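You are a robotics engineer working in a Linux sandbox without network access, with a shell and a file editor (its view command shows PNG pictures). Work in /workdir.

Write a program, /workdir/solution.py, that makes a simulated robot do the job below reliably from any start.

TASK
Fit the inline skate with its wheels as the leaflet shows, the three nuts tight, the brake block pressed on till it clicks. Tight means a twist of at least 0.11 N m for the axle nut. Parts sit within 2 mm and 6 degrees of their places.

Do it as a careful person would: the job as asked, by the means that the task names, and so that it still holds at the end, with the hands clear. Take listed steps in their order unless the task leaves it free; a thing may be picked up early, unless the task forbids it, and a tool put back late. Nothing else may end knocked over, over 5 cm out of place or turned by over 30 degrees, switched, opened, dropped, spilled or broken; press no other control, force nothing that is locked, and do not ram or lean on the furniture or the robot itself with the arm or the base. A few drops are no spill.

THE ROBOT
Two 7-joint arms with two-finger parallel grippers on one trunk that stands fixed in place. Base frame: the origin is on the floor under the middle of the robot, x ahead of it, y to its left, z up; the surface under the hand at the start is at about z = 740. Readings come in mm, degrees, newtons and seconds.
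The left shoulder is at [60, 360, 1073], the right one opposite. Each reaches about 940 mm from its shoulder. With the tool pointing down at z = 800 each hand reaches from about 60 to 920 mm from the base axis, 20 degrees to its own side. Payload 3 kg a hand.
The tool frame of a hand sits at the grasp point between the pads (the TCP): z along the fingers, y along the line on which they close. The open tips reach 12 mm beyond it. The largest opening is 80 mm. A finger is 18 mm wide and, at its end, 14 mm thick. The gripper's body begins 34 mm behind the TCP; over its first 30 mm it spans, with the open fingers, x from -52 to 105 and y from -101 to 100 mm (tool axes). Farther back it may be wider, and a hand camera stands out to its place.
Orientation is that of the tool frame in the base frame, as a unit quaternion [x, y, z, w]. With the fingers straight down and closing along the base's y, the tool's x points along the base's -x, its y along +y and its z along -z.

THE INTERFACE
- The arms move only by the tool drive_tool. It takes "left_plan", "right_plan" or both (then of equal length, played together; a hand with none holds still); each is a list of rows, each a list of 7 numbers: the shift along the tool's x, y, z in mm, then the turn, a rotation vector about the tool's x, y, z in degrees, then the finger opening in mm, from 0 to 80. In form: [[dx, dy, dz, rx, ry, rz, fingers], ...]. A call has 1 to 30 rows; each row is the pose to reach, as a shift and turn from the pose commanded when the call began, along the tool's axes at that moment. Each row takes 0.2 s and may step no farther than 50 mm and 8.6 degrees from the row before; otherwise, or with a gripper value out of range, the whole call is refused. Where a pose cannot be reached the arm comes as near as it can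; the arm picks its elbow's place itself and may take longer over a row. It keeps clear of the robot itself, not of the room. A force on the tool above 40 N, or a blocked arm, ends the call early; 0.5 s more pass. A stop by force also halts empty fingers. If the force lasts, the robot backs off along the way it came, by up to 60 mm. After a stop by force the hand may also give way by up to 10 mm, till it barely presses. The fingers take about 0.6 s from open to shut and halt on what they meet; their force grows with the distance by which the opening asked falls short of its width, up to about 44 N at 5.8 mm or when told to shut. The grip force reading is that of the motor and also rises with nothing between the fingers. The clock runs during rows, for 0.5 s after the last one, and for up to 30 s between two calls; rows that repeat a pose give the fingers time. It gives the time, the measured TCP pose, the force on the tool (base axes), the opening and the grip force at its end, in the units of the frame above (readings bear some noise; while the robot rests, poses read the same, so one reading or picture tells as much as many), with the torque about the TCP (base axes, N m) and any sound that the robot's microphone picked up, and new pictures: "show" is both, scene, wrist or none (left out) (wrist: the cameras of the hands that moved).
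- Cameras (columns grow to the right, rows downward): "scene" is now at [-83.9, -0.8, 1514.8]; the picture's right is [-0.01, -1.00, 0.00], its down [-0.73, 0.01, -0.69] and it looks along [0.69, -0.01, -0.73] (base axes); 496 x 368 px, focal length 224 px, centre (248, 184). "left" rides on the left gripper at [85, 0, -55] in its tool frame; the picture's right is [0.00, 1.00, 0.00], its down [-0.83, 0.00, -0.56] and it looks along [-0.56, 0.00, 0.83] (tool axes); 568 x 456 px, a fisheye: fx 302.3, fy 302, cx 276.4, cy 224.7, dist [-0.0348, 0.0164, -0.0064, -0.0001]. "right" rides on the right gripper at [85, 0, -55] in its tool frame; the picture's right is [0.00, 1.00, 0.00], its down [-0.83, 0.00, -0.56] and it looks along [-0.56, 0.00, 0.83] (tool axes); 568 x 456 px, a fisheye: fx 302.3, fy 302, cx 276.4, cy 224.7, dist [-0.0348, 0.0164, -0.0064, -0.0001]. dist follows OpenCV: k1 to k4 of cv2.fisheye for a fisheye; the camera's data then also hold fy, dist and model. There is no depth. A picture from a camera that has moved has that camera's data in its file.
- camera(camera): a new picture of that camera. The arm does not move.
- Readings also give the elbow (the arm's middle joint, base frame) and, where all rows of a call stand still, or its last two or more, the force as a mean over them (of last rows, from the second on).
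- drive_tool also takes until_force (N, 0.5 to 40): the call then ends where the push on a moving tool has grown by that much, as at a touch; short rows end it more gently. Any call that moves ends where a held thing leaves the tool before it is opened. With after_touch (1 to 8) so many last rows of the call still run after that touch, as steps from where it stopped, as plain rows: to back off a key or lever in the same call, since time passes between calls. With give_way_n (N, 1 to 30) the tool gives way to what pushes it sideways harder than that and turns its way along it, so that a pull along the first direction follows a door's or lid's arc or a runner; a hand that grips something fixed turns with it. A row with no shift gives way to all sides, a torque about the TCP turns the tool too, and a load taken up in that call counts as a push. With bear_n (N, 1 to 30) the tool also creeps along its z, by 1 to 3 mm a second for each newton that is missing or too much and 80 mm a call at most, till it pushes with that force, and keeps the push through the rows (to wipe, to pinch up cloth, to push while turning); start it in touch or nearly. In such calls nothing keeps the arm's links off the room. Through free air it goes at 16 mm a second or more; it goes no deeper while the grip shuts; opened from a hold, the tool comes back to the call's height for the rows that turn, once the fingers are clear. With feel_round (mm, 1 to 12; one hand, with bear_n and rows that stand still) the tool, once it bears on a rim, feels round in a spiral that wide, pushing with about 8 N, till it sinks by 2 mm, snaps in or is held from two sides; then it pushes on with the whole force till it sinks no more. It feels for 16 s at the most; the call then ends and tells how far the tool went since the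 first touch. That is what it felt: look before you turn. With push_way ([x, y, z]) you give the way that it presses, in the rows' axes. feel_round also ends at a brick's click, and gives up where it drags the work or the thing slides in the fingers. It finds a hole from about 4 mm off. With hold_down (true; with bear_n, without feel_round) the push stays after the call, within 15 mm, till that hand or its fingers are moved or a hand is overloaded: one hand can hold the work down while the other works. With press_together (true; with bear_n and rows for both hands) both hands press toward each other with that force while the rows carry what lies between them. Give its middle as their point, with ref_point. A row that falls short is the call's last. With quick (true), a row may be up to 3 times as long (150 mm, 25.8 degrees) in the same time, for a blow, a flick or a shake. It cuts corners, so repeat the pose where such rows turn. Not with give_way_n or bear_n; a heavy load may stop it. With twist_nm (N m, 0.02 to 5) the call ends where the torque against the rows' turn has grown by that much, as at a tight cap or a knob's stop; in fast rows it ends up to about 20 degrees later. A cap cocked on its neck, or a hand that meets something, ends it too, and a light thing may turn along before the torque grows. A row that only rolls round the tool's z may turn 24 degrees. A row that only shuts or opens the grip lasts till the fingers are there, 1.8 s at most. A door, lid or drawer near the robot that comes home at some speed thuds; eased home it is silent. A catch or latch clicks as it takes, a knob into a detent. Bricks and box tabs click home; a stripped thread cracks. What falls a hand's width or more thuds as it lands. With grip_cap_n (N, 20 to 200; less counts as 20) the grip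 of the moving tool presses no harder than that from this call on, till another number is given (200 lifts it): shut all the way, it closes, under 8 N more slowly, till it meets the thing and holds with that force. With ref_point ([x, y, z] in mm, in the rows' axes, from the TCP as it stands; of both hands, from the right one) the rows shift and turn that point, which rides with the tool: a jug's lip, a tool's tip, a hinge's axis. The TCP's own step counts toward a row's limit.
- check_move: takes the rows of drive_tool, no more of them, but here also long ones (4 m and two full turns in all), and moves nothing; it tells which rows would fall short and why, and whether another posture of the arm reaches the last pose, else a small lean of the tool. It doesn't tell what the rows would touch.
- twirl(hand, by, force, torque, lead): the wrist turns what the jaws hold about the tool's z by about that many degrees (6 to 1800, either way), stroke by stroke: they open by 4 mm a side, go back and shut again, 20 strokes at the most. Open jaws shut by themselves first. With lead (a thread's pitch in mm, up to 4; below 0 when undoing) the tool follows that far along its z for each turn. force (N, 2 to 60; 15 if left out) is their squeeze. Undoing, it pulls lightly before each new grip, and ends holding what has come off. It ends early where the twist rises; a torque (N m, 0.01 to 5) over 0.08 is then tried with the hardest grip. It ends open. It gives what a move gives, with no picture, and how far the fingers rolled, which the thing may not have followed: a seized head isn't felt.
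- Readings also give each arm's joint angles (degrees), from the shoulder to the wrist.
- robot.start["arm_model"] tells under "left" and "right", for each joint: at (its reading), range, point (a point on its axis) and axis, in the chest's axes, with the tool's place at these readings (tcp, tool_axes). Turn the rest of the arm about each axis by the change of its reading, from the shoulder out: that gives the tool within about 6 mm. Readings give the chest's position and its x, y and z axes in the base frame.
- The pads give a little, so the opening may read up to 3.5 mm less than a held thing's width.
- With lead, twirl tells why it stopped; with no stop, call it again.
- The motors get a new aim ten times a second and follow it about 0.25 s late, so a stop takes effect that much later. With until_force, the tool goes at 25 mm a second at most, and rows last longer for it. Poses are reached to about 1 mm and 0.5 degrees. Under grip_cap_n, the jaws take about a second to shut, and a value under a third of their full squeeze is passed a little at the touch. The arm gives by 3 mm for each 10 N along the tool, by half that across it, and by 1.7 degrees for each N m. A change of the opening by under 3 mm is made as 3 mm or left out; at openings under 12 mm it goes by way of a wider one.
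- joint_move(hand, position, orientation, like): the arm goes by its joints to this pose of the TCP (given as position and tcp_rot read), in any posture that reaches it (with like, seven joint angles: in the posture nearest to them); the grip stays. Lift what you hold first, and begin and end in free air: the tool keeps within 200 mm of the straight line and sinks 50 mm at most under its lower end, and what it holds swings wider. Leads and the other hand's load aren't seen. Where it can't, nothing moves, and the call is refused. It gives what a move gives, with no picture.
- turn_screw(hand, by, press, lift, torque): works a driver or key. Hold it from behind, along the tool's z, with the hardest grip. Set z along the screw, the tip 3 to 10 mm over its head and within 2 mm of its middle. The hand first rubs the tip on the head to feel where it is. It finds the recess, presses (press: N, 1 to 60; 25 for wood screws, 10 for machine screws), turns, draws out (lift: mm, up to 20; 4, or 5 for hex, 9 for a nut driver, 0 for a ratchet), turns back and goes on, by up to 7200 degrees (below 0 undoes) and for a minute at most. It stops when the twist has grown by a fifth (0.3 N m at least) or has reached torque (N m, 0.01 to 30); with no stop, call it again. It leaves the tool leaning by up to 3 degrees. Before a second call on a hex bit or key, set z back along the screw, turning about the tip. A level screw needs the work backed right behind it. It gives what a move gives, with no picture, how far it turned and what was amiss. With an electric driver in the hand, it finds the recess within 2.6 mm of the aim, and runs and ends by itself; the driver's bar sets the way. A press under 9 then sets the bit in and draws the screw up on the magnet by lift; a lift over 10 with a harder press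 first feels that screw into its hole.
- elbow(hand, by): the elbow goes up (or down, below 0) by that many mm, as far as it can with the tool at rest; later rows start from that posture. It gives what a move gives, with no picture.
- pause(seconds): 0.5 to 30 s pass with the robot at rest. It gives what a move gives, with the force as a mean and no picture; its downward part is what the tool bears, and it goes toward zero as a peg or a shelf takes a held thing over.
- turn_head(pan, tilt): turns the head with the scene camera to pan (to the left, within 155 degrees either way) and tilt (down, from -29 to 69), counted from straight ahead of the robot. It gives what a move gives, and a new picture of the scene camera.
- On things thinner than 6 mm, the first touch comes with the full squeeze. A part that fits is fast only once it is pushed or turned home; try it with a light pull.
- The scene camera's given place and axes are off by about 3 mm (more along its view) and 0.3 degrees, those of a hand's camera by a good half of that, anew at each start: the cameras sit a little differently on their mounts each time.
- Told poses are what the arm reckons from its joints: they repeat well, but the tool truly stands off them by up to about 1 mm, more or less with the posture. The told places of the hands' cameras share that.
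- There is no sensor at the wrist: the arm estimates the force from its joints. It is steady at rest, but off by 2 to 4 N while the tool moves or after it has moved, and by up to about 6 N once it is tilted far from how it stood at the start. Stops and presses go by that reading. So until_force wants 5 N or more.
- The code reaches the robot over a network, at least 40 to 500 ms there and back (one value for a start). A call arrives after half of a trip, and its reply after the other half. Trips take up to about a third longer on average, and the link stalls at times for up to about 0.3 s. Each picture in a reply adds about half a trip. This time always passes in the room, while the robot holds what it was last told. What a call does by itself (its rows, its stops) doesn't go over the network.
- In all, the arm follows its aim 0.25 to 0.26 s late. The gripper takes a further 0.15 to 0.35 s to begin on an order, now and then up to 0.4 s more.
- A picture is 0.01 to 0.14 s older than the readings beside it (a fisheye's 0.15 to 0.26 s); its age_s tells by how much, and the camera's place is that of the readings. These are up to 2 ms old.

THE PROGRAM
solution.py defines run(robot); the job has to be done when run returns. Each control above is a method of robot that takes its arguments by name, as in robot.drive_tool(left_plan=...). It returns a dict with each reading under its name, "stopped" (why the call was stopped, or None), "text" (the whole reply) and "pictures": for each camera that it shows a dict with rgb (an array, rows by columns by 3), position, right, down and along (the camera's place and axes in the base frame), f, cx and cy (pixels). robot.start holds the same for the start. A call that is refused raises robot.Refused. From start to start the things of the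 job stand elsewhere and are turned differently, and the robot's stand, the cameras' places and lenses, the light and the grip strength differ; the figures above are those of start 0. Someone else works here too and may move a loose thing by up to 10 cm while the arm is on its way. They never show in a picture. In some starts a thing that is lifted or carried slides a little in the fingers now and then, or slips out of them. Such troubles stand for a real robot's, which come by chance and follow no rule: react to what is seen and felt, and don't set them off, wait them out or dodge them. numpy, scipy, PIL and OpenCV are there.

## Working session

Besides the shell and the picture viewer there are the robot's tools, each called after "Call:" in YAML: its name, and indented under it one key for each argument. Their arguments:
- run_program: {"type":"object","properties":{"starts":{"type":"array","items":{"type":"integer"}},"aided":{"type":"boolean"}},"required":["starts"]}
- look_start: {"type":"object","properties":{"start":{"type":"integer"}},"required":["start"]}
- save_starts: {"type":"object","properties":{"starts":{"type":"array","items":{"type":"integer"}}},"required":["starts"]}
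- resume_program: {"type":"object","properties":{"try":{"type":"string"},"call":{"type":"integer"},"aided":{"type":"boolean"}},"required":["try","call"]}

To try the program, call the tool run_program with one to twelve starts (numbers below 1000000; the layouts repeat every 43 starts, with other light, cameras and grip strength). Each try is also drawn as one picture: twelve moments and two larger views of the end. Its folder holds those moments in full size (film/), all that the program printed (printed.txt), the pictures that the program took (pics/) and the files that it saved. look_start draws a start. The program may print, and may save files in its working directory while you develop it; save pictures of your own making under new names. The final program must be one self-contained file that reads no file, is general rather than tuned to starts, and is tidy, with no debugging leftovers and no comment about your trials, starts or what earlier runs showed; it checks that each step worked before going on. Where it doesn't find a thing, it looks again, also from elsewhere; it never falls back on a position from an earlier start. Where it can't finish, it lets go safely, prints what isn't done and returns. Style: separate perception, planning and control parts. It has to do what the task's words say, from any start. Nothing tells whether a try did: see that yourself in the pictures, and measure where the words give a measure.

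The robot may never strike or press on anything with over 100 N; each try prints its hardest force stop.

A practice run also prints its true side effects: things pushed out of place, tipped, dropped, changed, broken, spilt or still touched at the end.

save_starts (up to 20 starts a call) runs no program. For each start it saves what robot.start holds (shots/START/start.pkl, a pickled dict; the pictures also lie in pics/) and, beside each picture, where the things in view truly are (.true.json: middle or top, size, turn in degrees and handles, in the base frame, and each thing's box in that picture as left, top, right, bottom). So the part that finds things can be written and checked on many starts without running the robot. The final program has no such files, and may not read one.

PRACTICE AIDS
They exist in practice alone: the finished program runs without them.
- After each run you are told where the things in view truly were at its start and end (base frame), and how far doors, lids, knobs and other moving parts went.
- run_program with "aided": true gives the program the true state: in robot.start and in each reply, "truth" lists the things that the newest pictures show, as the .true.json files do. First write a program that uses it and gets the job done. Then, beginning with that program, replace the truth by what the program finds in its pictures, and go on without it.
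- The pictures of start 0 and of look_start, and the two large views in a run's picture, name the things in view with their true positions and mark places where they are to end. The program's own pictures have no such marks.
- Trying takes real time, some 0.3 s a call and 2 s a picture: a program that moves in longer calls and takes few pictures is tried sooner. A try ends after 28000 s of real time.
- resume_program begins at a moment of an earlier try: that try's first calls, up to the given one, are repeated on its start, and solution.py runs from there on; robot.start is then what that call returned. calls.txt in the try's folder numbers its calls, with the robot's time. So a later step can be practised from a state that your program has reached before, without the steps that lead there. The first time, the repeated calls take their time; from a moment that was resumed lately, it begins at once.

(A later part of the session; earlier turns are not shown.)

```bash
cd /workdir && cat src/f_plan.py src/g_control.py
```

```text
# ---------------------------------------------------------------------------------------------
# Planning
# ---------------------------------------------------------------------------------------------

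EXACT_REACH, ROUGH_REACH = 12.0, 5.0    # reach to spare for fitting, and for merely moving parts
PARKING = vec(430.0, 480.0, 1000.0)
YAWS = np.arange(-60, 120, 15)
PLATE_HOLDS = (0.0, 25.0, -25.0)        # where along its length the plate may be held


def shoulder_of(side):
    return SHOULDER * vec(1, SIDES[side], 1)


def parking_of(side):
    return Pose(PARKING * vec(1, SIDES[side], 1), facing_down())


def reach_to_spare(side, tool):
    """How much farther an arm could stretch with its tool at this pose."""
    wrist = tool.to_local(shoulder_of(side)) + WRIST_BACK * UP
    return ARM_LENGTH - np.hypot(wrist[2], np.hypot(wrist[0], wrist[1]) - WRIST_OFFSET)


def elbow_swing(side, tool, elbow):
    """By how many degrees an elbow has swung out from above the line between shoulder and wrist."""
    line = tool.to_world(-WRIST_BACK * UP) - shoulder_of(side)
    aside = np.cross(UP, line)
    above = np.cross(line, aside) / np.linalg.norm(line)
    return abs(np.degrees(np.arctan2(*np.array([aside, above]) @ (elbow - shoulder_of(side)))))


def finger_points(opening, sections=FINGER_SECTIONS):
    return np.array([(x, side * (opening / 2 + y), z) for z, half, span in sections
                     for x in (-half, 0.0, half) for y in span for side in (-1, 1)])


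def body_points(kind):
    """Points on the rims of a part, in its own frame."""
    return np.vstack([circle(kind.width / 2, z, 12) + vec(y=y) for z in (-kind.height / 2, kind.height / 2)
                      for y in np.linspace(-kind.length / 2, kind.length / 2, 1 + int(kind.length / 20))])


@dataclass(frozen=True, eq=False)
class Load:
    """A part in a hand."""
    kind: Kind
    pose: Pose              # in the tool's frame
    width: float            # what the opening reads on it


def hand_points(opening, load=None):
    if load is None:
        return np.vstack([HAND_BODY, finger_points(opening)])
    return np.vstack([HAND_BODY, finger_points(load.width), load.pose.to_world(body_points(load.kind))])


@dataclass(eq=False)
class Post:
    """An axle or the brake stud, with the steps that are done on it."""
    name: str
    tip: Pose
    bare: Shape
    done: list = field(default_factory=list)

    def shape(self):
        """What shows of it now."""
        shape = self.bare
        for step in self.done:
            shape = AXLE_OVER_PLATE if step is PLATE_STEP else shape + step.kind.shape.raised(step.seat)
        return shape

    def height_of(self, point):
        return point[2] - self.tip.position[2]

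    def point_at(self, height):
        return self.tip.to_world(height * UP)

    def proud(self, step, tool_height):
        """How far above its seat a part stands, from the height of a tool whose fingertips rest on it."""
        return tool_height - TIP - step.kind.height / 2 - self.point_at(step.seat)[2]


class Site:
    """Where the kit is, what still lies about, and what a hand has to keep clear of."""

    def __init__(self, kit):
        self.kit = kit
        self.things = [Thing(kind, kit.compose(Pose(place))) for kind, place in PEGGED + [(PLATE, PLATE_REST)]]
        self.axles = [Post(name, kit.compose(Pose(tip, SKATE_LEAN)), AXLE) for name, tip in AXLE_TIPS.items()]
        self.failed_grasps = []
        self.stud = Post('brake stud', kit.compose(Pose(STUD_TIP, SKATE_LEAN)), STUD)

    def of_kind(self, kind):
        return [thing for thing in self.things if thing.kind is kind]

    def side_of(self, point):
        return 'left' if self.kit.to_local(point)[1] > 20 else 'right'

    @staticmethod
    def inside(places, box, margin=0.0):
        x, y = places[..., 0], places[..., 1]
        return (box[0] - margin < x) & (x < box[1] + margin) & (box[2] - margin < y) & (y < box[3] + margin)

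    def may_hold_parts(self, places):
        """Which places of the kit's frame are not taken by the skate, a known part or what stands about."""
        taken = [self.inside(places, box) for box in SKATE + SURROUNDINGS]
        for thing in self.things:
            x, y, _ = thing.pose.to_local(self.kit.to_world(places)).transpose(2, 0, 1)
            taken.append(np.hypot(x, np.maximum(np.abs(y) - thing.kind.length / 2, 0)) < thing.kind.width / 2 + 3)
        return ~np.any(taken, axis=0)

    def floor_under(self, places):
        """The height of the board or the table at places of the kit's frame."""
        return np.where(self.inside(places, BOARD, 3.0), 0.0, -BOARD_THICKNESS)

    def height_over_floor(self, points):
        """How far the lowest of some points lies above the board or the table."""
        places = self.kit.to_local(points)
        return np.min(places[:, 2] - self.floor_under(places))

    def obstacles(self, without=None):
        """Columns in the kit's frame: middle x and y, half sizes, corner radius and height."""
        columns = [((x0 + x1) / 2, (y0 + y1) / 2, (x1 - x0) / 2, (y1 - y0) / 2, 0, height)
                   for x0, x1, y0, y1, height in SKATE + RAILS + SURROUNDINGS]
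        columns += [(x, y, 0, 0, 5, 14) for x, y in PEGS
                    if without is None or apart(self.kit.to_local(without.pose.position), (x, y)) > 4]
        posts = self.axles + [self.stud]
        columns += [(x, y, 0, 0, 9, z) for x, y, z in self.kit.to_local([post.tip.position for post in posts])]
        fitted = [Thing(step.kind, Pose(post.point_at(step.seat), self.kit.rotation)) for post in posts
                  for step in post.done if step is not PLATE_STEP or post is self.axles[0]]
        for thing in self.things + fitted:
            if thing is not without:
                top = self.kit.to_local(thing.pose.to_world(body_points(thing.kind)))[:, 2].max()
                for y in np.linspace(-0.5, 0.5, 1 + int(thing.kind.length / 20)) * thing.kind.length:
                    x, y, _ = self.kit.to_local(thing.pose.to_world(vec(y=y)))
                    columns.append((x, y, 0, 0, thing.kind.width / 2, top))
        return np.array(columns, float)

    def clearance(self, points, obstacles):
        """The least distance from some points to the obstacles; below zero inside one."""
        places = self.kit.to_local(points)[:, None]
        beyond = np.abs(places[..., :2] - obstacles[:, :2]) - obstacles[:, 2:4]
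        beside = np.linalg.norm(np.maximum(beyond, 0), axis=-1) + np.minimum(beyond.max(axis=-1), 0) - obstacles[:, 4]
        above = places[..., 2] - obstacles[:, 5]
        return np.min(np.where((beside > 0) & (above > 0), np.hypot(beside, above), np.maximum(beside, above)))


def plan_route(site, start, goal, points):
    """Waypoints that take the points of a hand to a goal over the top of everything in the way."""
    obstacles = site.obstacles()
    wanted = np.clip(site.clearance(goal.to_world(points), obstacles) - 1, 3.0, 12.0)
    routes = []
    for height in np.arange(min(start.position[2], goal.position[2]), site.kit.position[2] + 175, 12.0):
        first, last = (pose.raised_to(max(height, pose.position[2])) for pose in (start, goal))
        room = min(site.clearance(pose.to_world(points), obstacles) for pose in [first] + between(first, last, 12, 8))
        routes.append((min(room, wanted), -height, [first, last, goal]))
        if room >= wanted:
            break
    return max(routes, key=lambda route: route[:2])[2] if routes else [goal]


def plan_viewpoint(site, side, tool, points):
    """The pose nearest to a wanted one that an arm reaches with its hand clear."""
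    obstacles = site.obstacles()
    inward = at_height(shoulder_of(side) - tool.position, 0.0)
    for _ in range(60):
        if reach_to_spare(side, tool) < ROUGH_REACH:
            tool = tool.shifted(4 * inward / np.linalg.norm(inward))
        elif site.clearance(tool.to_world(points), obstacles) < 8:
            tool = tool.shifted(site.kit.rotation.apply(vec(-2, 0, 4)))
        else:
            break
    return tool


def plan_views(site, side, target, rotation, offsets, points):
    """Poses from which to look at a target. An offset's y counts toward the arm's own side."""
    heading = turn('z', heading_of(rotation))
    own_side = np.sign(heading.inv().apply(shoulder_of(side) - target)[1])
    for offset in offsets:
        yield plan_viewpoint(site, side, Pose(target + heading.apply(vec(1, own_side, 1) * offset), rotation), points)


def plan_free_spot(site, side):
    """A pose with the fingertips on the board, as far from everything as need be."""
    obstacles, points = site.obstacles(), hand_points(20.0)
    spots = [Pose(site.kit.to_world(vec(x, SIDES[side] * y, TIP)), facing_down(site.kit.yaw))
             for y in range(140, 410, 20) for x in range(-20, 120, 20)]
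    return max(spots, key=lambda spot: min(site.clearance(spot.to_world(points), obstacles), 14.0))


@dataclass(frozen=True, eq=False)
class Grasp:
    side: str
    tool: Pose
    opening: float
    exact: bool             # whether the part can go from this grasp straight onto the skate
    release: float          # the pitch at which it comes nearest to standing upright
    from_floor: bool        # whether the part is so flat that the fingertips must touch down first
    cost: float

    @property
    def viewing(self):
        """The rotation from which to look at the part: the grasp's own, unless that leans back."""
        heading = heading_of(self.tool.rotation)
        leans_back = turn('z', -heading).apply(self.tool.axis)[0] < -0.05
        return facing_down(heading) if leans_back else self.tool.rotation


def grasp_rotations(site, thing):
    """The ways to hold a thing: a rotation, whether it is exact, the release pitch and a cost."""
    if thing.kind.length:
        yaw = (thing.pose.yaw + 90 - YAWS[0]) % 180 + YAWS[0]
        for roll in (7.0, 0.0, -7.0):
            yield turn('z', yaw) * turn('x', roll) * facing_down(), True, 0.0, 0.0
        return
    tilt, axis = thing.pose.tilt, thing.pose.axis
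    yaws = YAWS + site.kit.yaw
    if tilt < LEVEL:
        for yaw in yaws:
            for pitch in (0.0, 10.0, 18.0, PITCH_RANGE[1], -15.0, -30.0, -45.0):
                yield facing_down(yaw, pitch), pitch == 0, pitch, 0.03 * abs(yaw - site.kit.yaw) + 0.1 * abs(pitch)
        return
    if tilt < 170:
        way = np.degrees(np.arctan2(axis[1], axis[0]))
        yaws = [(way + off - YAWS[0]) % 180 + YAWS[0] for off in (0, -8, 8)]
    for yaw in yaws:
        lean = np.degrees(np.arctan2(turn('z', -yaw).apply(axis)[0], axis[2]))
        for pitch in np.arange(PITCH_RANGE[0], PITCH_RANGE[1] + 1, 12.5):
            for swing in (lean, lean - 360 * np.sign(lean)):
                release = np.clip(pitch + swing, *PITCH_RANGE)
                left_over = abs(pitch + swing - release)
                yield facing_down(yaw, pitch), False, release, 0.5 * left_over + 0.05 * abs(pitch)


def grasp_poses(thing, rotation):
    """Where the tool may go to hold a thing: pairs of its pose and the point of the pads that has to reach down."""
    kind, middle = thing.kind, thing.pose.position
    if thing.pose.tilt > LEVEL:
        yield Pose(middle - rotation.apply(5 * UP), rotation), TIP * UP
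    elif not kind.is_flat:
        yield Pose(middle - rotation.apply(kind.grip * UP), rotation), TIP * UP
    else:
        corner = vec(-FINGER_SECTIONS[0][1] * np.sign(rotation.apply(vec(1.0))[2].round(2)), 0, TIP)
        for along in PLATE_HOLDS if kind.length else (0.0,):
            place = thing.pose.to_world(vec(0, along, kind.grip - TIP))
            yield Pose(place - rotation.apply(corner), rotation), corner


def plan_grasp(site, thing, fitter):
    """The best grasp on a thing that the arm on the fitter's side is to fit, or None."""
    kind, obstacles, grasps = thing.kind, site.obstacles(without=thing), []
    floor = min(0.0, site.height_over_floor(thing.pose.to_world(body_points(kind))))
    for rotation, exact, release, cost in grasp_rotations(site, thing):
        for (wanted, pad), opening in product(grasp_poses(thing, rotation), (kind.width + 14, kind.width + 8)):
            gap = site.height_over_floor(wanted.to_world(finger_points(opening, FINGER_SECTIONS[:1]))) - floor
            tool = wanted.shifted(UP * max(0.0, 1.0 - gap))
            highest_pad = tool.to_world(pad)[2] + 0.5 * kind.width * abs(rotation.apply(vec(y=1))[2])
            room = site.clearance(tool.to_world(hand_points(opening)), obstacles)
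            if highest_pad > thing.pose.position[2] + max(kind.height / 2 - 3, 0.5) or room < -1.0:
                continue
            price = (cost + 2.0 * max(0.0, 8 - room) + 10 * max(0.0, 2 - room) + 0.5 * (kind.width + 14 - opening)
                     + 20 * sum(tool.is_near(failed, 8.0, 12.0) for failed in site.failed_grasps))
            for side in SIDES:
                spare = reach_to_spare(side, tool)
                if spare > ROUGH_REACH:
                    direct = exact and side == fitter and spare > EXACT_REACH
                    detour = 0 if direct else 25 + 5 * (side != site.side_of(tool.position))
                    grasps.append(Grasp(side, tool, opening, direct, release, gap < 1 and kind.is_flat,
                                        price + detour + 20 / spare))
    return min(grasps, key=lambda grasp: grasp.cost, default=None)


def plan_set_down(site, side, start, load, pitch, fitter):
    """A pose that puts a load on a free place of the board where the fitter can take it, or None."""
    kind, obstacles, options = load.kind, site.obstacles(), []
    empty, loaded = hand_points(kind.width + 14), hand_points(0.0, load)
    margin = max(kind.width / 2 - 5, 20)
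    places = [site.kit.to_world(vec(x, y)) for x in np.arange(BOARD[0] + margin, 230, 20) for y in range(-390, 400, 20)]
    for place in sorted(places, key=lambda place: apart(place, start.position)):
        regrasp = Pose(place + UP * (kind.height / 2 + kind.grip), facing_down(site.kit.yaw))
        if reach_to_spare(fitter, regrasp) < EXACT_REACH + 18:
            continue
        room = min(site.clearance(regrasp.to_world(empty), obstacles),
                   site.clearance(place + body_points(kind), obstacles) - 8)
        for yaw in site.kit.yaw + np.array([0, -30, 30, -60, 60, 90]) if room > 3 else ():
            rotation = facing_down(yaw, pitch)
            tool = Pose(place - rotation.apply(load.pose.position), rotation)
            tool = tool.shifted(-UP * site.height_over_floor(tool.to_world(loaded)))
            if reach_to_spare(side, tool) > EXACT_REACH:
                least = min(room, site.clearance(tool.to_world(empty), obstacles))
                options.append((least, tool))
                if least > 12:
                    return tool
    return max(options, key=lambda option: option[0], default=(0, None))[1]


def come_to_rest(site, kind, pose):
    """How a part will lie once it is let go on the board at this pose."""
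    tilt = 90 * round(pose.tilt / 90)
    way = np.degrees(np.arctan2(pose.axis[1], pose.axis[0])) if tilt == 90 else pose.yaw
    height = (kind.width if tilt == 90 else kind.height) / 2
    return Pose(at_height(pose.position, site.kit.position[2] + height), turn('z', way) * turn('y', tilt))


def choose_fitter(site, kind, post):
    """The arm that is to fit a part: the one on the parts' side, if it reaches the post."""
    over_post = Pose(post.point_at(10.0), facing_down(site.kit.yaw))
    near = [site.side_of(thing.pose.position) for thing in site.of_kind(kind)]
    return max(SIDES, key=lambda side: (min(reach_to_spare(side, over_post), EXACT_REACH), near.count(side)))


# ---------------------------------------------------------------------------------------------
# Control
# ---------------------------------------------------------------------------------------------

ROWS_PER_CALL = 30
TOUCH_FORCE, GIVE_WAY_FORCE, RESTING_FORCE, BLOCKED_FORCE, PROD_FORCE = 5.0, 3.0, 4.0, 12.0, 30.0
ARM_GIVE = 18.0             # how far the arm yields under the force of a prod
STROKE = 240.0
ELBOW_SWING = 22.0          # beyond this the shoulder soon runs out of travel


class Interrupted(Exception):
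    """A move was stopped by something in the way, or the hand lost what it held."""


class Arm:
    """One arm. It keeps the pose that it was last told, from which all rows are counted."""

    def __init__(self, robot, side):
        self.robot, self.side = robot, side
        self.mount, self.load, self.heard = CAMERA_MOUNT, None, set()
        self.read(robot.start)
        self.aim, self.opening = self.tool, WIDEST

    def read(self, reply):
        self.tool = Pose(np.array(reply[f'{self.side}_position'], float),
                         Rotation.from_quat(reply[f'{self.side}_tcp_rot']))
        self.width = reply[f'{self.side}_grip_width']
        self.force = np.linalg.norm(reply[f'{self.side}_ft_force'])
        self.wrist = reply[f'{self.side}_joint angles'][6]
        self.elbow = np.array(reply[f'{self.side}_elbow'], float)
        if reply.get('heard'):
            self.heard.add(str(reply['heard']))

    @property
    def height(self):
        return self.tool.position[2]

    @property
    def load_pose(self):
        return self.tool.compose(self.load.pose)

    def play(self, stages, **options):
        """Runs through pairs of a pose and an opening. Tells whether it ended on an awaited touch."""
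        for first in range(0, len(stages), ROWS_PER_CALL):
            part = stages[first:first + ROWS_PER_CALL]
            steps = [(self.aim.relative(pose), opening) for pose, opening in part]
            rows = [[*step.position.tolist(), *step.rotation.as_rotvec(degrees=True).tolist(), float(opening)]
                    for step, opening in steps]
            reply = self.robot.drive_tool(**{f'{self.side}_plan': rows}, **options)
            self.read(reply)
            self.aim, self.opening = part[-1]
            stopped = reply['stopped'] or ''
            touched = 'until_force' in options and 'the force on the tool' in stopped
            if touched and 'passed its limit' not in stopped:
                self.aim = min((pose for pose, _ in part), key=lambda pose: abs(pose.position[2] - self.height))
                self.aim = self.aim.raised_to(self.height)
            elif stopped or 'bear_n' in options:
                self.aim = self.tool
            if self.load and ('left the tool' in stopped or self.width < self.load.width - 6):
                lost, self.load = self.load, None
                raise Interrupted(f'the {lost.kind.name} slipped out of the {self.side} hand')
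            if touched:
                return True
            if stopped:
                raise Interrupted(f'the {self.side} arm was stopped: {stopped}')
        return False

    def move(self, *waypoints, opening=None, step=45.0):
        """Goes through some poses and comes to rest at the last."""
        poses = [self.aim]
        for waypoint in waypoints:
            if not np.allclose(waypoint.position, poses[-1].position) or waypoint.rotation is not poses[-1].rotation:
                poses += between(poses[-1], waypoint, step, 8.0)
        opening = self.opening if opening is None else opening
        self.play([(pose, opening) for pose in poses[1:] + poses[-1:]])
        if np.linalg.norm(self.aim.position - self.tool.position) > 1.8:
            if self.force > BLOCKED_FORCE:
                raise Interrupted(f'the {self.side} hand met something in its way')
            self.aim = self.tool

    def settle(self, goal, within=0.35):
        """Goes to a pose, then corrects its aim until the tool reads as standing there."""
        self.move(goal)
        for _ in range(4):
            if not self.tool.is_near(goal, 8.0, 5.0):
                raise Interrupted(f'the {self.side} arm does not get to its place')
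            miss = goal.position - self.tool.position
            twist = (goal.rotation * self.tool.rotation.inv()).as_rotvec(degrees=True)
            if np.hypot(*miss[:2]) < within and abs(miss[2]) < 1.0 and np.all(np.abs(twist) < within * vec(2, 2, 1.2)):
                return
            aim = nudged(self.aim, 0.8 * np.concatenate([miss, twist]))
            aside = nudged(aim, np.array([2.0, 2.0, 0.0, 0.0, 0.0, 1.2]))     # small steps are swallowed
            self.play([(pose, self.opening) for pose in (aside, aim, aim)])

    def raise_elbow(self):
        """Brings the elbow back up if it has wandered out to the side."""
        if elbow_swing(self.side, self.tool, self.elbow) > ELBOW_SWING:
            self.read(self.robot.elbow(hand=self.side, by=300))
            self.aim = self.tool

    def rise(self, by, step=45.0):
        """Goes straight up, until the tool reads as having got there."""
        height = self.height + by
        for _ in range(3):
            self.move(self.aim.raised_to(height), step=step)
            if self.height > height - 2:
                return

    def lower(self, slowly, then=0.0, axis=UP):
        """Goes down along an axis, first slowly and then faster, until it touches something."""
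        halfway, end = self.aim.shifted(-slowly * axis), self.aim.shifted(-(slowly + then) * axis)
        poses = between(self.aim, halfway, 2.0, 8.0) if slowly > 0 else []
        poses += between(halfway, end, 5.0, 8.0) if then > 0 else []
        return self.play([(pose, self.opening) for pose in poses + [end]], until_force=TOUCH_FORCE)

    def prod(self, by, axis):
        """Pushes firmly down an axis, onto something that is expected to stop within so many mm."""
        stop, end = self.aim.shifted(-by * axis), self.aim.shifted(-(by + ARM_GIVE) * axis)
        poses = between(self.aim, stop, max(by / 10, 2.0), 8.0) + between(stop, end, 1.05, 8.0)
        self.play([(pose, self.opening) for pose in poses + [end]], until_force=PROD_FORCE)

    def bear(self, force, done):
        """Pushes down, giving way sideways, until done or until the tool sinks no more, then eases off."""
        for _ in range(6):
            before = self.height
            self.play([(self.aim, self.opening)] * 8, bear_n=force, give_way_n=GIVE_WAY_FORCE)
            if done() or before - self.height < 0.5:
                break
        self.play([(self.aim, self.opening)] * 5, bear_n=RESTING_FORCE, give_way_n=GIVE_WAY_FORCE)

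    def set_fingers(self, opening):
        self.play([(self.aim, opening)] * 2)

    def release(self, gap=5.0):
        load, self.load = self.load, None
        self.set_fingers(load.kind.width + gap)

    def look(self):
        picture = self.robot.camera(camera=self.side)['pictures'][self.side]
        return View(picture, self.tool, self.width, self.mount)

    def middle_heading(self):
        """The yaw at which the wrist is in the middle of its range."""
        return heading_of(self.tool.rotation) + self.wrist - WRIST_MIDDLE

    def stroke(self, middle, opening):
        """Takes a new grip on a nut and turns it clockwise by one stroke, following its thread."""
        here = self.aim
        start = Pose(here.position, turn('z', middle + STROKE / 2 - heading_of(here.rotation)) * here.rotation)
        end = Pose(here.position - UP * THREAD_PITCH * STROKE / 360, turn('z', -STROKE) * start.rotation)
        self.play([(pose, opening) for pose in [here] + between(here, start, 5.0, 22.0) + [start]]
                  + [(pose, 0.0) for pose in [start, start] + between(start, end, 5.0, 22.0)])

    def twirl(self, by):
        """Turns a nut on clockwise. Tells whether it reached the tightening torque."""
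        reply = self.robot.twirl(hand=self.side, by=by, force=15, torque=TIGHTENING_TORQUE, lead=THREAD_PITCH)
        self.read(reply)
        self.aim, self.opening = self.tool, self.width
        return 'torque asked for' in (reply['stopped'] or '')
```

```bash
cd /workdir && cat src/h_job.py
```

```text
# ---------------------------------------------------------------------------------------------
# The job
# ---------------------------------------------------------------------------------------------

KIT_LOOKOUTS = ((560, 220), (620, 80), (660, 300), (480, 380), (480, 20), (700, -100))
SURVEY = ((40, 260, 168, -20), (130, 345, 168, -20), (230, 255, 150, 0), (230, 365, 150, 0))
WIDER_SURVEY = ((50, 80, 168, -20), (20, 400, 168, -20), (150, 190, 175, -10), (150, 440, 175, -10))
PART_VIEWS = ((45, 45, 55), (0, 0, 36), (20, -50, 55), (65, 0, 65))     # from the top of the part
POST_VIEWS = ((20, 38, 45), (20, -38, 45), (50, 0, 50), (-5, 0, 45))    # from the tip of the post
HOPS = [vec()] + [radius * turn('z', way).apply(vec(1.0)) for radius, ways in (
    (1.0, (0, 180, 90, 270)), (1.9, (0, 180, 45, 225, 135, 315, 90, 270)), (2.9, (0, 180))) for way in ways]
SAFE_HEIGHT = TABLE_HEIGHT + 125
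POISE = 5.0                 # how far over a part the fingertips wait
SEATED, JAMMED = 1.2, 3.0   # how proud a part may feel if it is home, and if pushing moves it no more


class Unfinished(Exception):
    """The job cannot go on."""


class Job:
    def __init__(self, robot):
        self.arms = {side: Arm(robot, side) for side in SIDES}
        self.site = None
        self.parked = set()
        self.to_fit = {kind: kind.count for kind in (BEARING, SPACER, WHEEL, PLATE, WASHER, NUT, BLOCK)}
        self.to_do = [(step, axle) for step in (LOWER_BEARING, SPACER_STEP, WHEEL_STEP, UPPER_BEARING)
                      for axle in AXLE_TIPS]
        self.to_do += [(PLATE_STEP, 'middle axle')]
        self.to_do += [(step, axle) for step in (WASHER_STEP, NUT_STEP) for axle in AXLE_TIPS]
        self.to_do += [(BLOCK_STEP, 'brake stud')]

    def work(self):
        try:
            self.set_up()
        except (Interrupted, Unfinished) as trouble:
            self.recover(trouble)
            self.set_up()
        posts = {post.name: post for post in self.site.axles + [self.site.stud]}
        while self.to_do:
            step, name = self.to_do[0]
            self.fit(step, posts[name])
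            self.to_do.pop(0)

    def wind_up(self):
        """Puts down what is still held, and takes both hands clear."""
        for arm in self.arms.values():
            try:
                if arm.load:
                    self.set_down(arm, 0.0, arm.side)
                self.park(arm)
            except (Interrupted, Unfinished) as trouble:
                print(f'The {arm.side} hand could not withdraw: {trouble}')

    # Getting about

    def follow_route(self, arm, goal, opening=None):
        """Takes a hand to a pose; an empty one sets its opening once it has risen."""
        if self.site is None:
            arm.move(goal)
        else:
            points = hand_points(max(arm.opening, opening or 0.0), arm.load)
            first, *rest = plan_route(self.site, arm.aim, goal, points)
            if opening is not None and first.position[2] > arm.aim.position[2] + 1 and rest:
                arm.move(first)
            arm.move(first, *rest, opening=opening)

    def travel(self, arm, goal, opening=None):
        """Takes a hand to a pose, by way of its parking place if the arm's posture keeps it from there."""
        self.parked.discard(arm.side)
        self.follow_route(arm, goal, opening)
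        if not arm.tool.is_near(goal, 15.0, 8.0):
            self.follow_route(arm, parking_of(arm.side))
            arm.raise_elbow()
            self.follow_route(arm, goal, opening)

    def park(self, arm):
        if arm.side not in self.parked:
            self.follow_route(arm, parking_of(arm.side), WIDEST)
            arm.raise_elbow()
            self.parked.add(arm.side)

    def use(self, side):
        """The arm of a side, once the other one is out of its way."""
        for other in self.arms.values():
            if other.side != side:
                self.park(other)
        return self.arms[side]

    def view_from(self, arm, tool, opening=None):
        self.travel(arm, tool, opening)
        arm.raise_elbow()
        return arm.look()

    # Finding the kit and its parts

    def set_up(self):
        left = self.use('left')
        for x, y in KIT_LOOKOUTS:
            kit = find_kit(self.view_from(left, Pose(vec(x, y, TABLE_HEIGHT + 210), facing_down(0, -25))))
            if kit:
                break
        else:
            raise Unfinished('the board with the bearings is nowhere to be seen')
        self.site = Site(kit)
        rings = [place for kind, place in PEGGED if kind is BEARING]
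        self.site = Site(self.calibrate_arm(left, BEARING.shape, rings, kit))
        right = self.use('right')
        self.survey(right, [self.survey_pose('right', spot) for spot in SURVEY], (WHEEL, NUT, BLOCK))
        plate = self.examine(right, self.site.of_kind(PLATE)[0], facing_down(kit.yaw), WIDEST)
        if plate is None:
            self.search(PLATE, right, kit.position)
        for plate in self.site.of_kind(PLATE):
            self.calibrate_arm(right, Shape(((HOLE_RADIUS, 0),)), HOLES, plate.pose)
        for kind in (WHEEL, NUT, BLOCK):
            if len(self.site.of_kind(kind)) < kind.count:
                self.search(kind, right)

    def feel_board(self, arm):
        """The height of the board, as this arm feels it at a free place."""
        spot = plan_free_spot(self.site, arm.side)
        self.travel(arm, spot.shifted(20 * UP), 20.0)
        touched = arm.lower(30.0)
        height = arm.height - TIP
        arm.rise(30.0)
        if not touched or abs(height - self.site.kit.position[2]) > 7:
            raise Unfinished('the board is not where it was seen')
        return height

    def calibrate_arm(self, arm, shape, marks, frame):
        """Finds how an arm's camera sits, from a pattern on the board. Returns the pattern's frame."""
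        board = self.feel_board(arm)
        over_board = frame.position[2] - self.site.kit.position[2]
        rests = (0.0, PLATE.height / 2, PLATE_REST[2])
        frame = frame.raised_to(board + min(rests, key=lambda rest: abs(rest - over_board)))
        middle, views = at_height(frame.to_world(np.mean(marks, axis=0)), board), []
        for yaws, height in (((-55, 0, 55, 110), 72), ((80, 25, -30), 95)):
            for yaw in self.site.kit.yaw + np.array(yaws):
                tool = Pose(middle + turn('z', yaw).apply(vec(25, 0, height)), facing_down(yaw))
                views.append(self.view_from(arm, plan_viewpoint(self.site, arm.side, tool, hand_points(WIDEST)), WIDEST))
            result = calibrate(views, shape, marks, frame)
            if result:
                arm.mount = result[0]
                return result[1]
        raise Unfinished(f'the {arm.side} camera could not be calibrated')

    def survey_pose(self, side, spot):
        x, y, z, pitch = spot
        return Pose(self.site.kit.to_world(vec(x, SIDES[side] * y, z)), facing_down(self.site.kit.yaw, pitch))

    def survey(self, arm, tools, kinds):
        """Looks from some poses, and notes the parts of these kinds that are not known yet."""
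        site = self.site
        views = [self.view_from(arm, plan_viewpoint(site, arm.side, tool, hand_points(WIDEST)), WIDEST) for tool in tools]
        for kind in kinds:
            site.things += detect(views, kind, site, self.to_fit[kind] - len(site.of_kind(kind)))

    def search(self, kind, arm, near=None):
        """Looks for missing parts: first near a place, then over both halves of the board."""
        rounds = []
        if near is not None:
            kit = self.site.kit
            tools = [Pose(at_height(near, kit.position[2]) + kit.rotation.apply(offset), facing_down(kit.yaw, -15))
                     for offset in ((-10, 0, 150), (50, 55, 150), (50, -55, 150))]
            rounds.append((max(SIDES, key=lambda side: (
                min(0.0, *(reach_to_spare(side, tool) for tool in tools)), side == arm.side)), tools))
        for side in sorted(SIDES, key=lambda side: side != arm.side):
            rounds += [(side, [self.survey_pose(side, spot) for spot in spots]) for spots in (SURVEY, WIDER_SURVEY)]
        for side, tools in rounds:
            if len(self.site.of_kind(kind)) >= self.to_fit[kind]:
                return
            self.survey(self.use(side), tools, (kind,))

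    def examine(self, arm, thing, rotation, opening):
        """Looks closely at a thing, and corrects what is known of it. Returns it, or None if it is gone."""
        site, kind, views = self.site, thing.kind, []
        top = thing.pose.position + UP * kind.height / 2
        for tool in plan_views(site, arm.side, top, rotation, PART_VIEWS, hand_points(opening)):
            views.append(self.view_from(arm, tool, opening))
            if len(views) >= 2:
                fit = recognise(views[-3:], kind, thing.pose, 8.0, 2.5)
                if fit.support > CLEAR_SUPPORT or fit.support < 0.25:
                    break
        site.things.remove(thing)
        if fit.support < FAINT_SUPPORT:
            return None
        low = thing.pose.position[2] - fit.pose.position[2]
        if max(fit.pose.tilt, thing.pose.tilt) < LEVEL and abs(low) < 3:    # what it rests on tells its height, too
            fit = refine(views[-3:], kind.shape, fit.pose.shifted(low / 2 * UP), (2, 2, 0, 0, 0, 0))
        site.things.append(Thing(kind, fit.pose))
        return site.things[-1]

    # Handling parts

    def fetch(self, kind, fitter):
        """Gets a part upright into the fitter's hand, by way of the board where need be."""
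        site, chosen = self.site, None
        for _ in range(12):
            if not site.of_kind(kind):
                self.search(kind, self.arms[fitter])
            options = [(plan_grasp(site, thing, fitter), thing) for thing in site.of_kind(kind)]
            grasp, thing = min((option for option in options if option[0]),
                               key=lambda option: (option[1] is not chosen, option[0].cost), default=(None, None))
            if grasp is None:
                raise Unfinished(f'no {kind.name} is to be found within reach')
            arm = self.use(grasp.side)
            try:
                chosen = self.examine(arm, thing, grasp.viewing, grasp.opening)
                if chosen is None:
                    self.search(kind, arm, thing.pose.position)
                    continue
                grasp = plan_grasp(site, chosen, fitter)
                if grasp and grasp.side == arm.side and self.pick(arm, chosen, grasp):
                    if grasp.exact:
                        return
                    chosen = self.set_down(arm, grasp.release, fitter)
            except Interrupted as trouble:
                self.recover(trouble, fitter)
                self.search(kind, arm, arm.tool.position)
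        raise Unfinished(f'no {kind.name} could be picked up')

    def pick(self, arm, thing, grasp):
        """Takes a thing up. Tells whether the hand holds it."""
        kind = thing.kind
        top = thing.pose.to_world(body_points(kind))[:, 2].max()
        approach = top + 8 - grasp.tool.to_world(finger_points(grasp.opening))[:, 2].min()
        hover = grasp.tool.shifted(approach * UP)
        self.site.failed_grasps.append(grasp.tool)
        self.travel(arm, hover, grasp.opening)
        arm.settle(hover)
        if grasp.from_floor:
            arm.lower(approach + 3)
        else:
            arm.lower(0.0, approach)
        if arm.height < grasp.tool.position[2] + 2.5:
            arm.set_fingers(0.0)
            if 0.78 * kind.width < arm.width < kind.width + 2:
                self.site.failed_grasps.pop()
                self.site.things.remove(thing)
                held = arm.tool.relative(thing.pose)
                held = held if kind.length else Pose(held.position * vec(1, 0, 1), held.rotation)
                arm.load = Load(kind, held, arm.width)
                arm.move(*(arm.aim.shifted(height * UP) for height in (6, 12, 20, 40)))
                self.check_load(arm, [arm.look()])
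                return True
            arm.set_fingers(grasp.opening)
        arm.rise(approach + 15)
        return False

    @staticmethod
    def check_load(arm, views):
        """Corrects what is known of how the part sits in the hand."""
        load = arm.load
        views = [view.carried_to(arm.tool) for view in views]
        slack = 1.0 if load.kind.length else 0.0
        for reach, rise in ((2.5, slack), (10.0, 2.0)):
            fit = locate(views, load.kind.shape, arm.load_pose, reach, rise, slack, slack)
            if fit.support > FAINT_SUPPORT:
                arm.load = Load(load.kind, arm.tool.relative(fit.pose), arm.width)
                return

    def set_down(self, arm, pitch, fitter):
        """Puts the held part on a free place of the board. Returns it as a thing that lies there."""
        kind = arm.load.kind
        tool = plan_set_down(self.site, arm.side, arm.tool, arm.load, pitch, fitter)
        if tool is None:
            raise Unfinished(f'there is no room to put the {kind.name} down')
        self.travel(arm, tool.shifted(8 * UP))
        arm.lower(14.0)
        pose = arm.load_pose
        arm.release(8.0)
        arm.rise(kind.height + 20)
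        self.site.things.append(Thing(kind, come_to_rest(self.site, kind, pose)))
        return self.site.things[-1]

    def recover(self, trouble, fitter=None):
        """Gets the hands clear and empty after something went wrong."""
        print(f'Trying again, as {trouble}')
        for arm in self.arms.values():
            if arm.height < SAFE_HEIGHT:
                if arm.load is None and arm.opening < arm.width - 2:
                    arm.set_fingers(min(arm.width + 8, WIDEST))
                arm.rise(SAFE_HEIGHT - arm.height)
            if arm.load:
                self.set_down(arm, 0.0, fitter)

    # Fitting parts

    def fit(self, step, post):
        """Does one step of the leaflet on one post, and checks it."""
        fitter = choose_fitter(self.site, step.kind, post)
        arm, height = self.arms[fitter], None
        for _ in range(6):
            try:
                if height is None:
                    self.fetch(step.kind, fitter)
                    height = self.thread(arm, step, post)
                if height is None:
                    self.set_down(arm, 0.0, fitter)
                    continue
                if step is NUT_STEP:
                    self.screw_down(arm, post, height)
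                elif step.tight or height - step.seat > SEATED:
                    self.push_home(arm, step, post, height)
                break
            except Interrupted as trouble:
                let_go_at = None if arm.load else arm.tool.position
                self.recover(trouble, fitter)
                height = None if let_go_at is None else self.find_on_post(self.use(fitter), step, post)
                if height is None:
                    self.search(step.kind, arm, let_go_at)
        else:
            raise Unfinished(f'the {step.name} does not go onto the {post.name}')
        self.to_fit[step.kind] -= 1
        for each in self.site.axles if step is PLATE_STEP else [post]:
            each.done.append(step)

    def sight_post(self, arm, post):
        """Measures where a post stands now. Returns the views."""
        views, points = [], hand_points(arm.opening, arm.load)
        tools = list(plan_views(self.site, arm.side, post.tip.position, facing_down(self.site.kit.yaw), POST_VIEWS, points))
        tools[:2] = sorted(tools[:2], key=lambda tool: apart(tool.position, arm.tool.position))
        for tool in tools:
            views.append(self.view_from(arm, tool))
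            if len(views) >= 2 and measure_post(views, post, 4.0 * (len(views) - 1)) > 0.42:
                return views
        if measure_post(views, post, 25.0) > 0.3:
            return views
        raise Unfinished(f'the {post.name} is not to be seen')

    def line_up_plate(self, arm):
        """Measures all three axles from beside them. Returns where the plate goes and the tool's rotation."""
        site, rotation = self.site, arm.aim.rotation
        middle, toe, heel = site.axles
        towards = np.sign(site.kit.rotation.inv().apply(rotation.apply(vec(1.0)))[1])
        points = hand_points(0.0, arm.load)
        views = [self.view_from(arm, plan_viewpoint(site, arm.side, Pose(
            middle.tip.position + site.kit.rotation.apply(vec(-45, -towards * y, 45)), rotation), points))
            for y in (-5, 50, 105)]
        for axle in site.axles:
            near = sorted(views, key=lambda view: apart(view.camera.position, axle.tip.position))
            if measure_post(near[:2], axle, 4.0) < 0.3:
                raise Unfinished(f'the {axle.name} is not to be seen')
        self.check_load(arm, views)
        line = heel.tip.position - toe.tip.position
        askew = (np.degrees(np.arctan2(-line[0], line[1])) - arm.aim.compose(arm.load.pose).yaw + 90) % 180 - 90
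        centre = np.mean([axle.tip.position for axle in site.axles], axis=0)
        return Pose(centre, middle.tip.rotation), turn('z', askew) * arm.aim.rotation

    def thread(self, arm, step, post):
        """Puts the held part over a post and lets go. Returns its height there, or None if it is still held."""
        for hops in (HOPS[:1], HOPS):
            if step is PLATE_STEP:
                tip, rotation = self.line_up_plate(arm)
            else:
                views = self.sight_post(arm, post)
                if abs(arm.width - arm.load.width) > 0.35 or len(hops) > 1:
                    self.check_load(arm, views)
                tip, rotation = post.tip, facing_down(self.site.kit.yaw)
            for hop in hops:
                if self.try_on(arm, step, tip.shifted(hop), rotation):
                    height = post.height_of(arm.load_pose.position)
                    arm.release()
                    return height
        return None

    @staticmethod
    def try_on(arm, step, tip, rotation):
        """Lowers the held part over a tip. Tells whether it went on; if not, it is lifted clear again."""
        half = step.kind.height / 2

        def sunk():
            return tip.position[2] - arm.load_pose.position[2] + half

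        above = Pose(tip.to_world((half + 3) * UP) - rotation.apply(arm.load.pose.position), rotation)
        arm.settle(above)
        arm.lower(12.0, max(half - step.seat - 7.0, 0.0), tip.axis)
        if step.press and (sunk() > 1.5 or step is BLOCK_STEP) and sunk() < half - step.seat - 0.7:
            arm.bear(step.press, lambda: sunk() > half - step.seat - 0.7)
        if sunk() >= step.caught:
            return True
        arm.rise(sunk() + 3, step=4.0)
        return False

    def find_on_post(self, arm, step, post):
        """The height at which a part that was let fall sits on its post, or None if it does not."""
        views = [self.view_from(arm, tool, 40.0) for tool in plan_views(
            self.site, arm.side, post.tip.position, facing_down(self.site.kit.yaw), POST_VIEWS[:3], hand_points(40.0))]
        highest = step.kind.height / 2 - 1
        guess = Pose(post.point_at((step.seat + highest) / 2), post.tip.rotation)
        fit = locate(views, step.kind.shape, guess, 1.5, (highest - step.seat) / 2, 3.0)
        return post.height_of(fit.pose.position) if fit.support > 0.45 else None

    def poise(self, arm, step, post, height, opening):
        """Brings the fingertips just over a part that sits at about this height on its post."""
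        above = Pose(post.point_at(height + step.kind.height / 2 + TIP + POISE), facing_down(self.site.kit.yaw))
        if arm.height < above.position[2] - 1:
            arm.rise(above.position[2] - arm.height)
        arm.move(above.raised_to(arm.aim.position[2]), above, opening=opening)
        arm.settle(above, 0.7)

    def push_home(self, arm, step, post, height):
        """Pushes a part down onto its seat with the fingertips."""
        arm.heard.clear()
        for attempt in range(4):
            self.poise(arm, step, post, height, step.prod)
            arm.prod(POISE + max(height - step.seat, 0.0), post.tip.axis)
            proud = post.proud(step, arm.height)
            sank, height = height - step.seat - proud, step.seat + proud
            arm.rise(POISE)
            if arm.heard if step is BLOCK_STEP else proud < (JAMMED if attempt and sank < 0.4 else SEATED):
                return
        if proud > JAMMED:
            raise Unfinished(f'the {step.name} on the {post.name} stands {proud:.1f} mm proud')

    def screw_down(self, arm, post, height):
        """Turns a nut down its thread until it is tight."""
        opening = NUT.width + 7
        around = Pose(post.point_at(height) + NUT.grip * UP, facing_down(self.site.kit.yaw))
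        arm.move(around.raised_to(arm.aim.position[2]), opening=opening)
        arm.settle(around)
        middle = arm.middle_heading()
        free_turns = min((height - NUT_STEP.seat - 0.5) / THREAD_PITCH, THREAD_TURNS)
        for _ in range(int(free_turns * 360 / STROKE)):
            arm.stroke(middle, opening)
            if arm.width < NUT.width - 4:
                raise Interrupted(f'the nut is no longer on the {post.name}')
        arm.set_fingers(opening)
        for _ in range(6):
            arm.settle(Pose(at_height(around.position, arm.height), facing_down(middle)))
            if arm.twirl(480):
                break
        else:
            raise Unfinished(f'the nut on the {post.name} does not tighten')
        self.poise(arm, NUT_STEP, post, NUT_STEP.seat + 2, 0.0)
        arm.lower(POISE + 6)
        proud = post.proud(NUT_STEP, arm.height)
        arm.rise(10.0)
        if proud > JAMMED:
            raise Unfinished(f'the nut on the {post.name} has jammed {proud:.1f} mm above its seat')


def run(robot):
    job = Job(robot)
    try:
        job.work()
    except (Unfinished, Interrupted, robot.Refused) as trouble:
        print(f'Stopped, as {trouble}.')
    job.wind_up()
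    if job.to_do:
        print('Not done: ' + ', '.join(f'{step.name} on the {post}' for step, post in job.to_do) + '.')
    else:
        print('The skate is fitted.')
```

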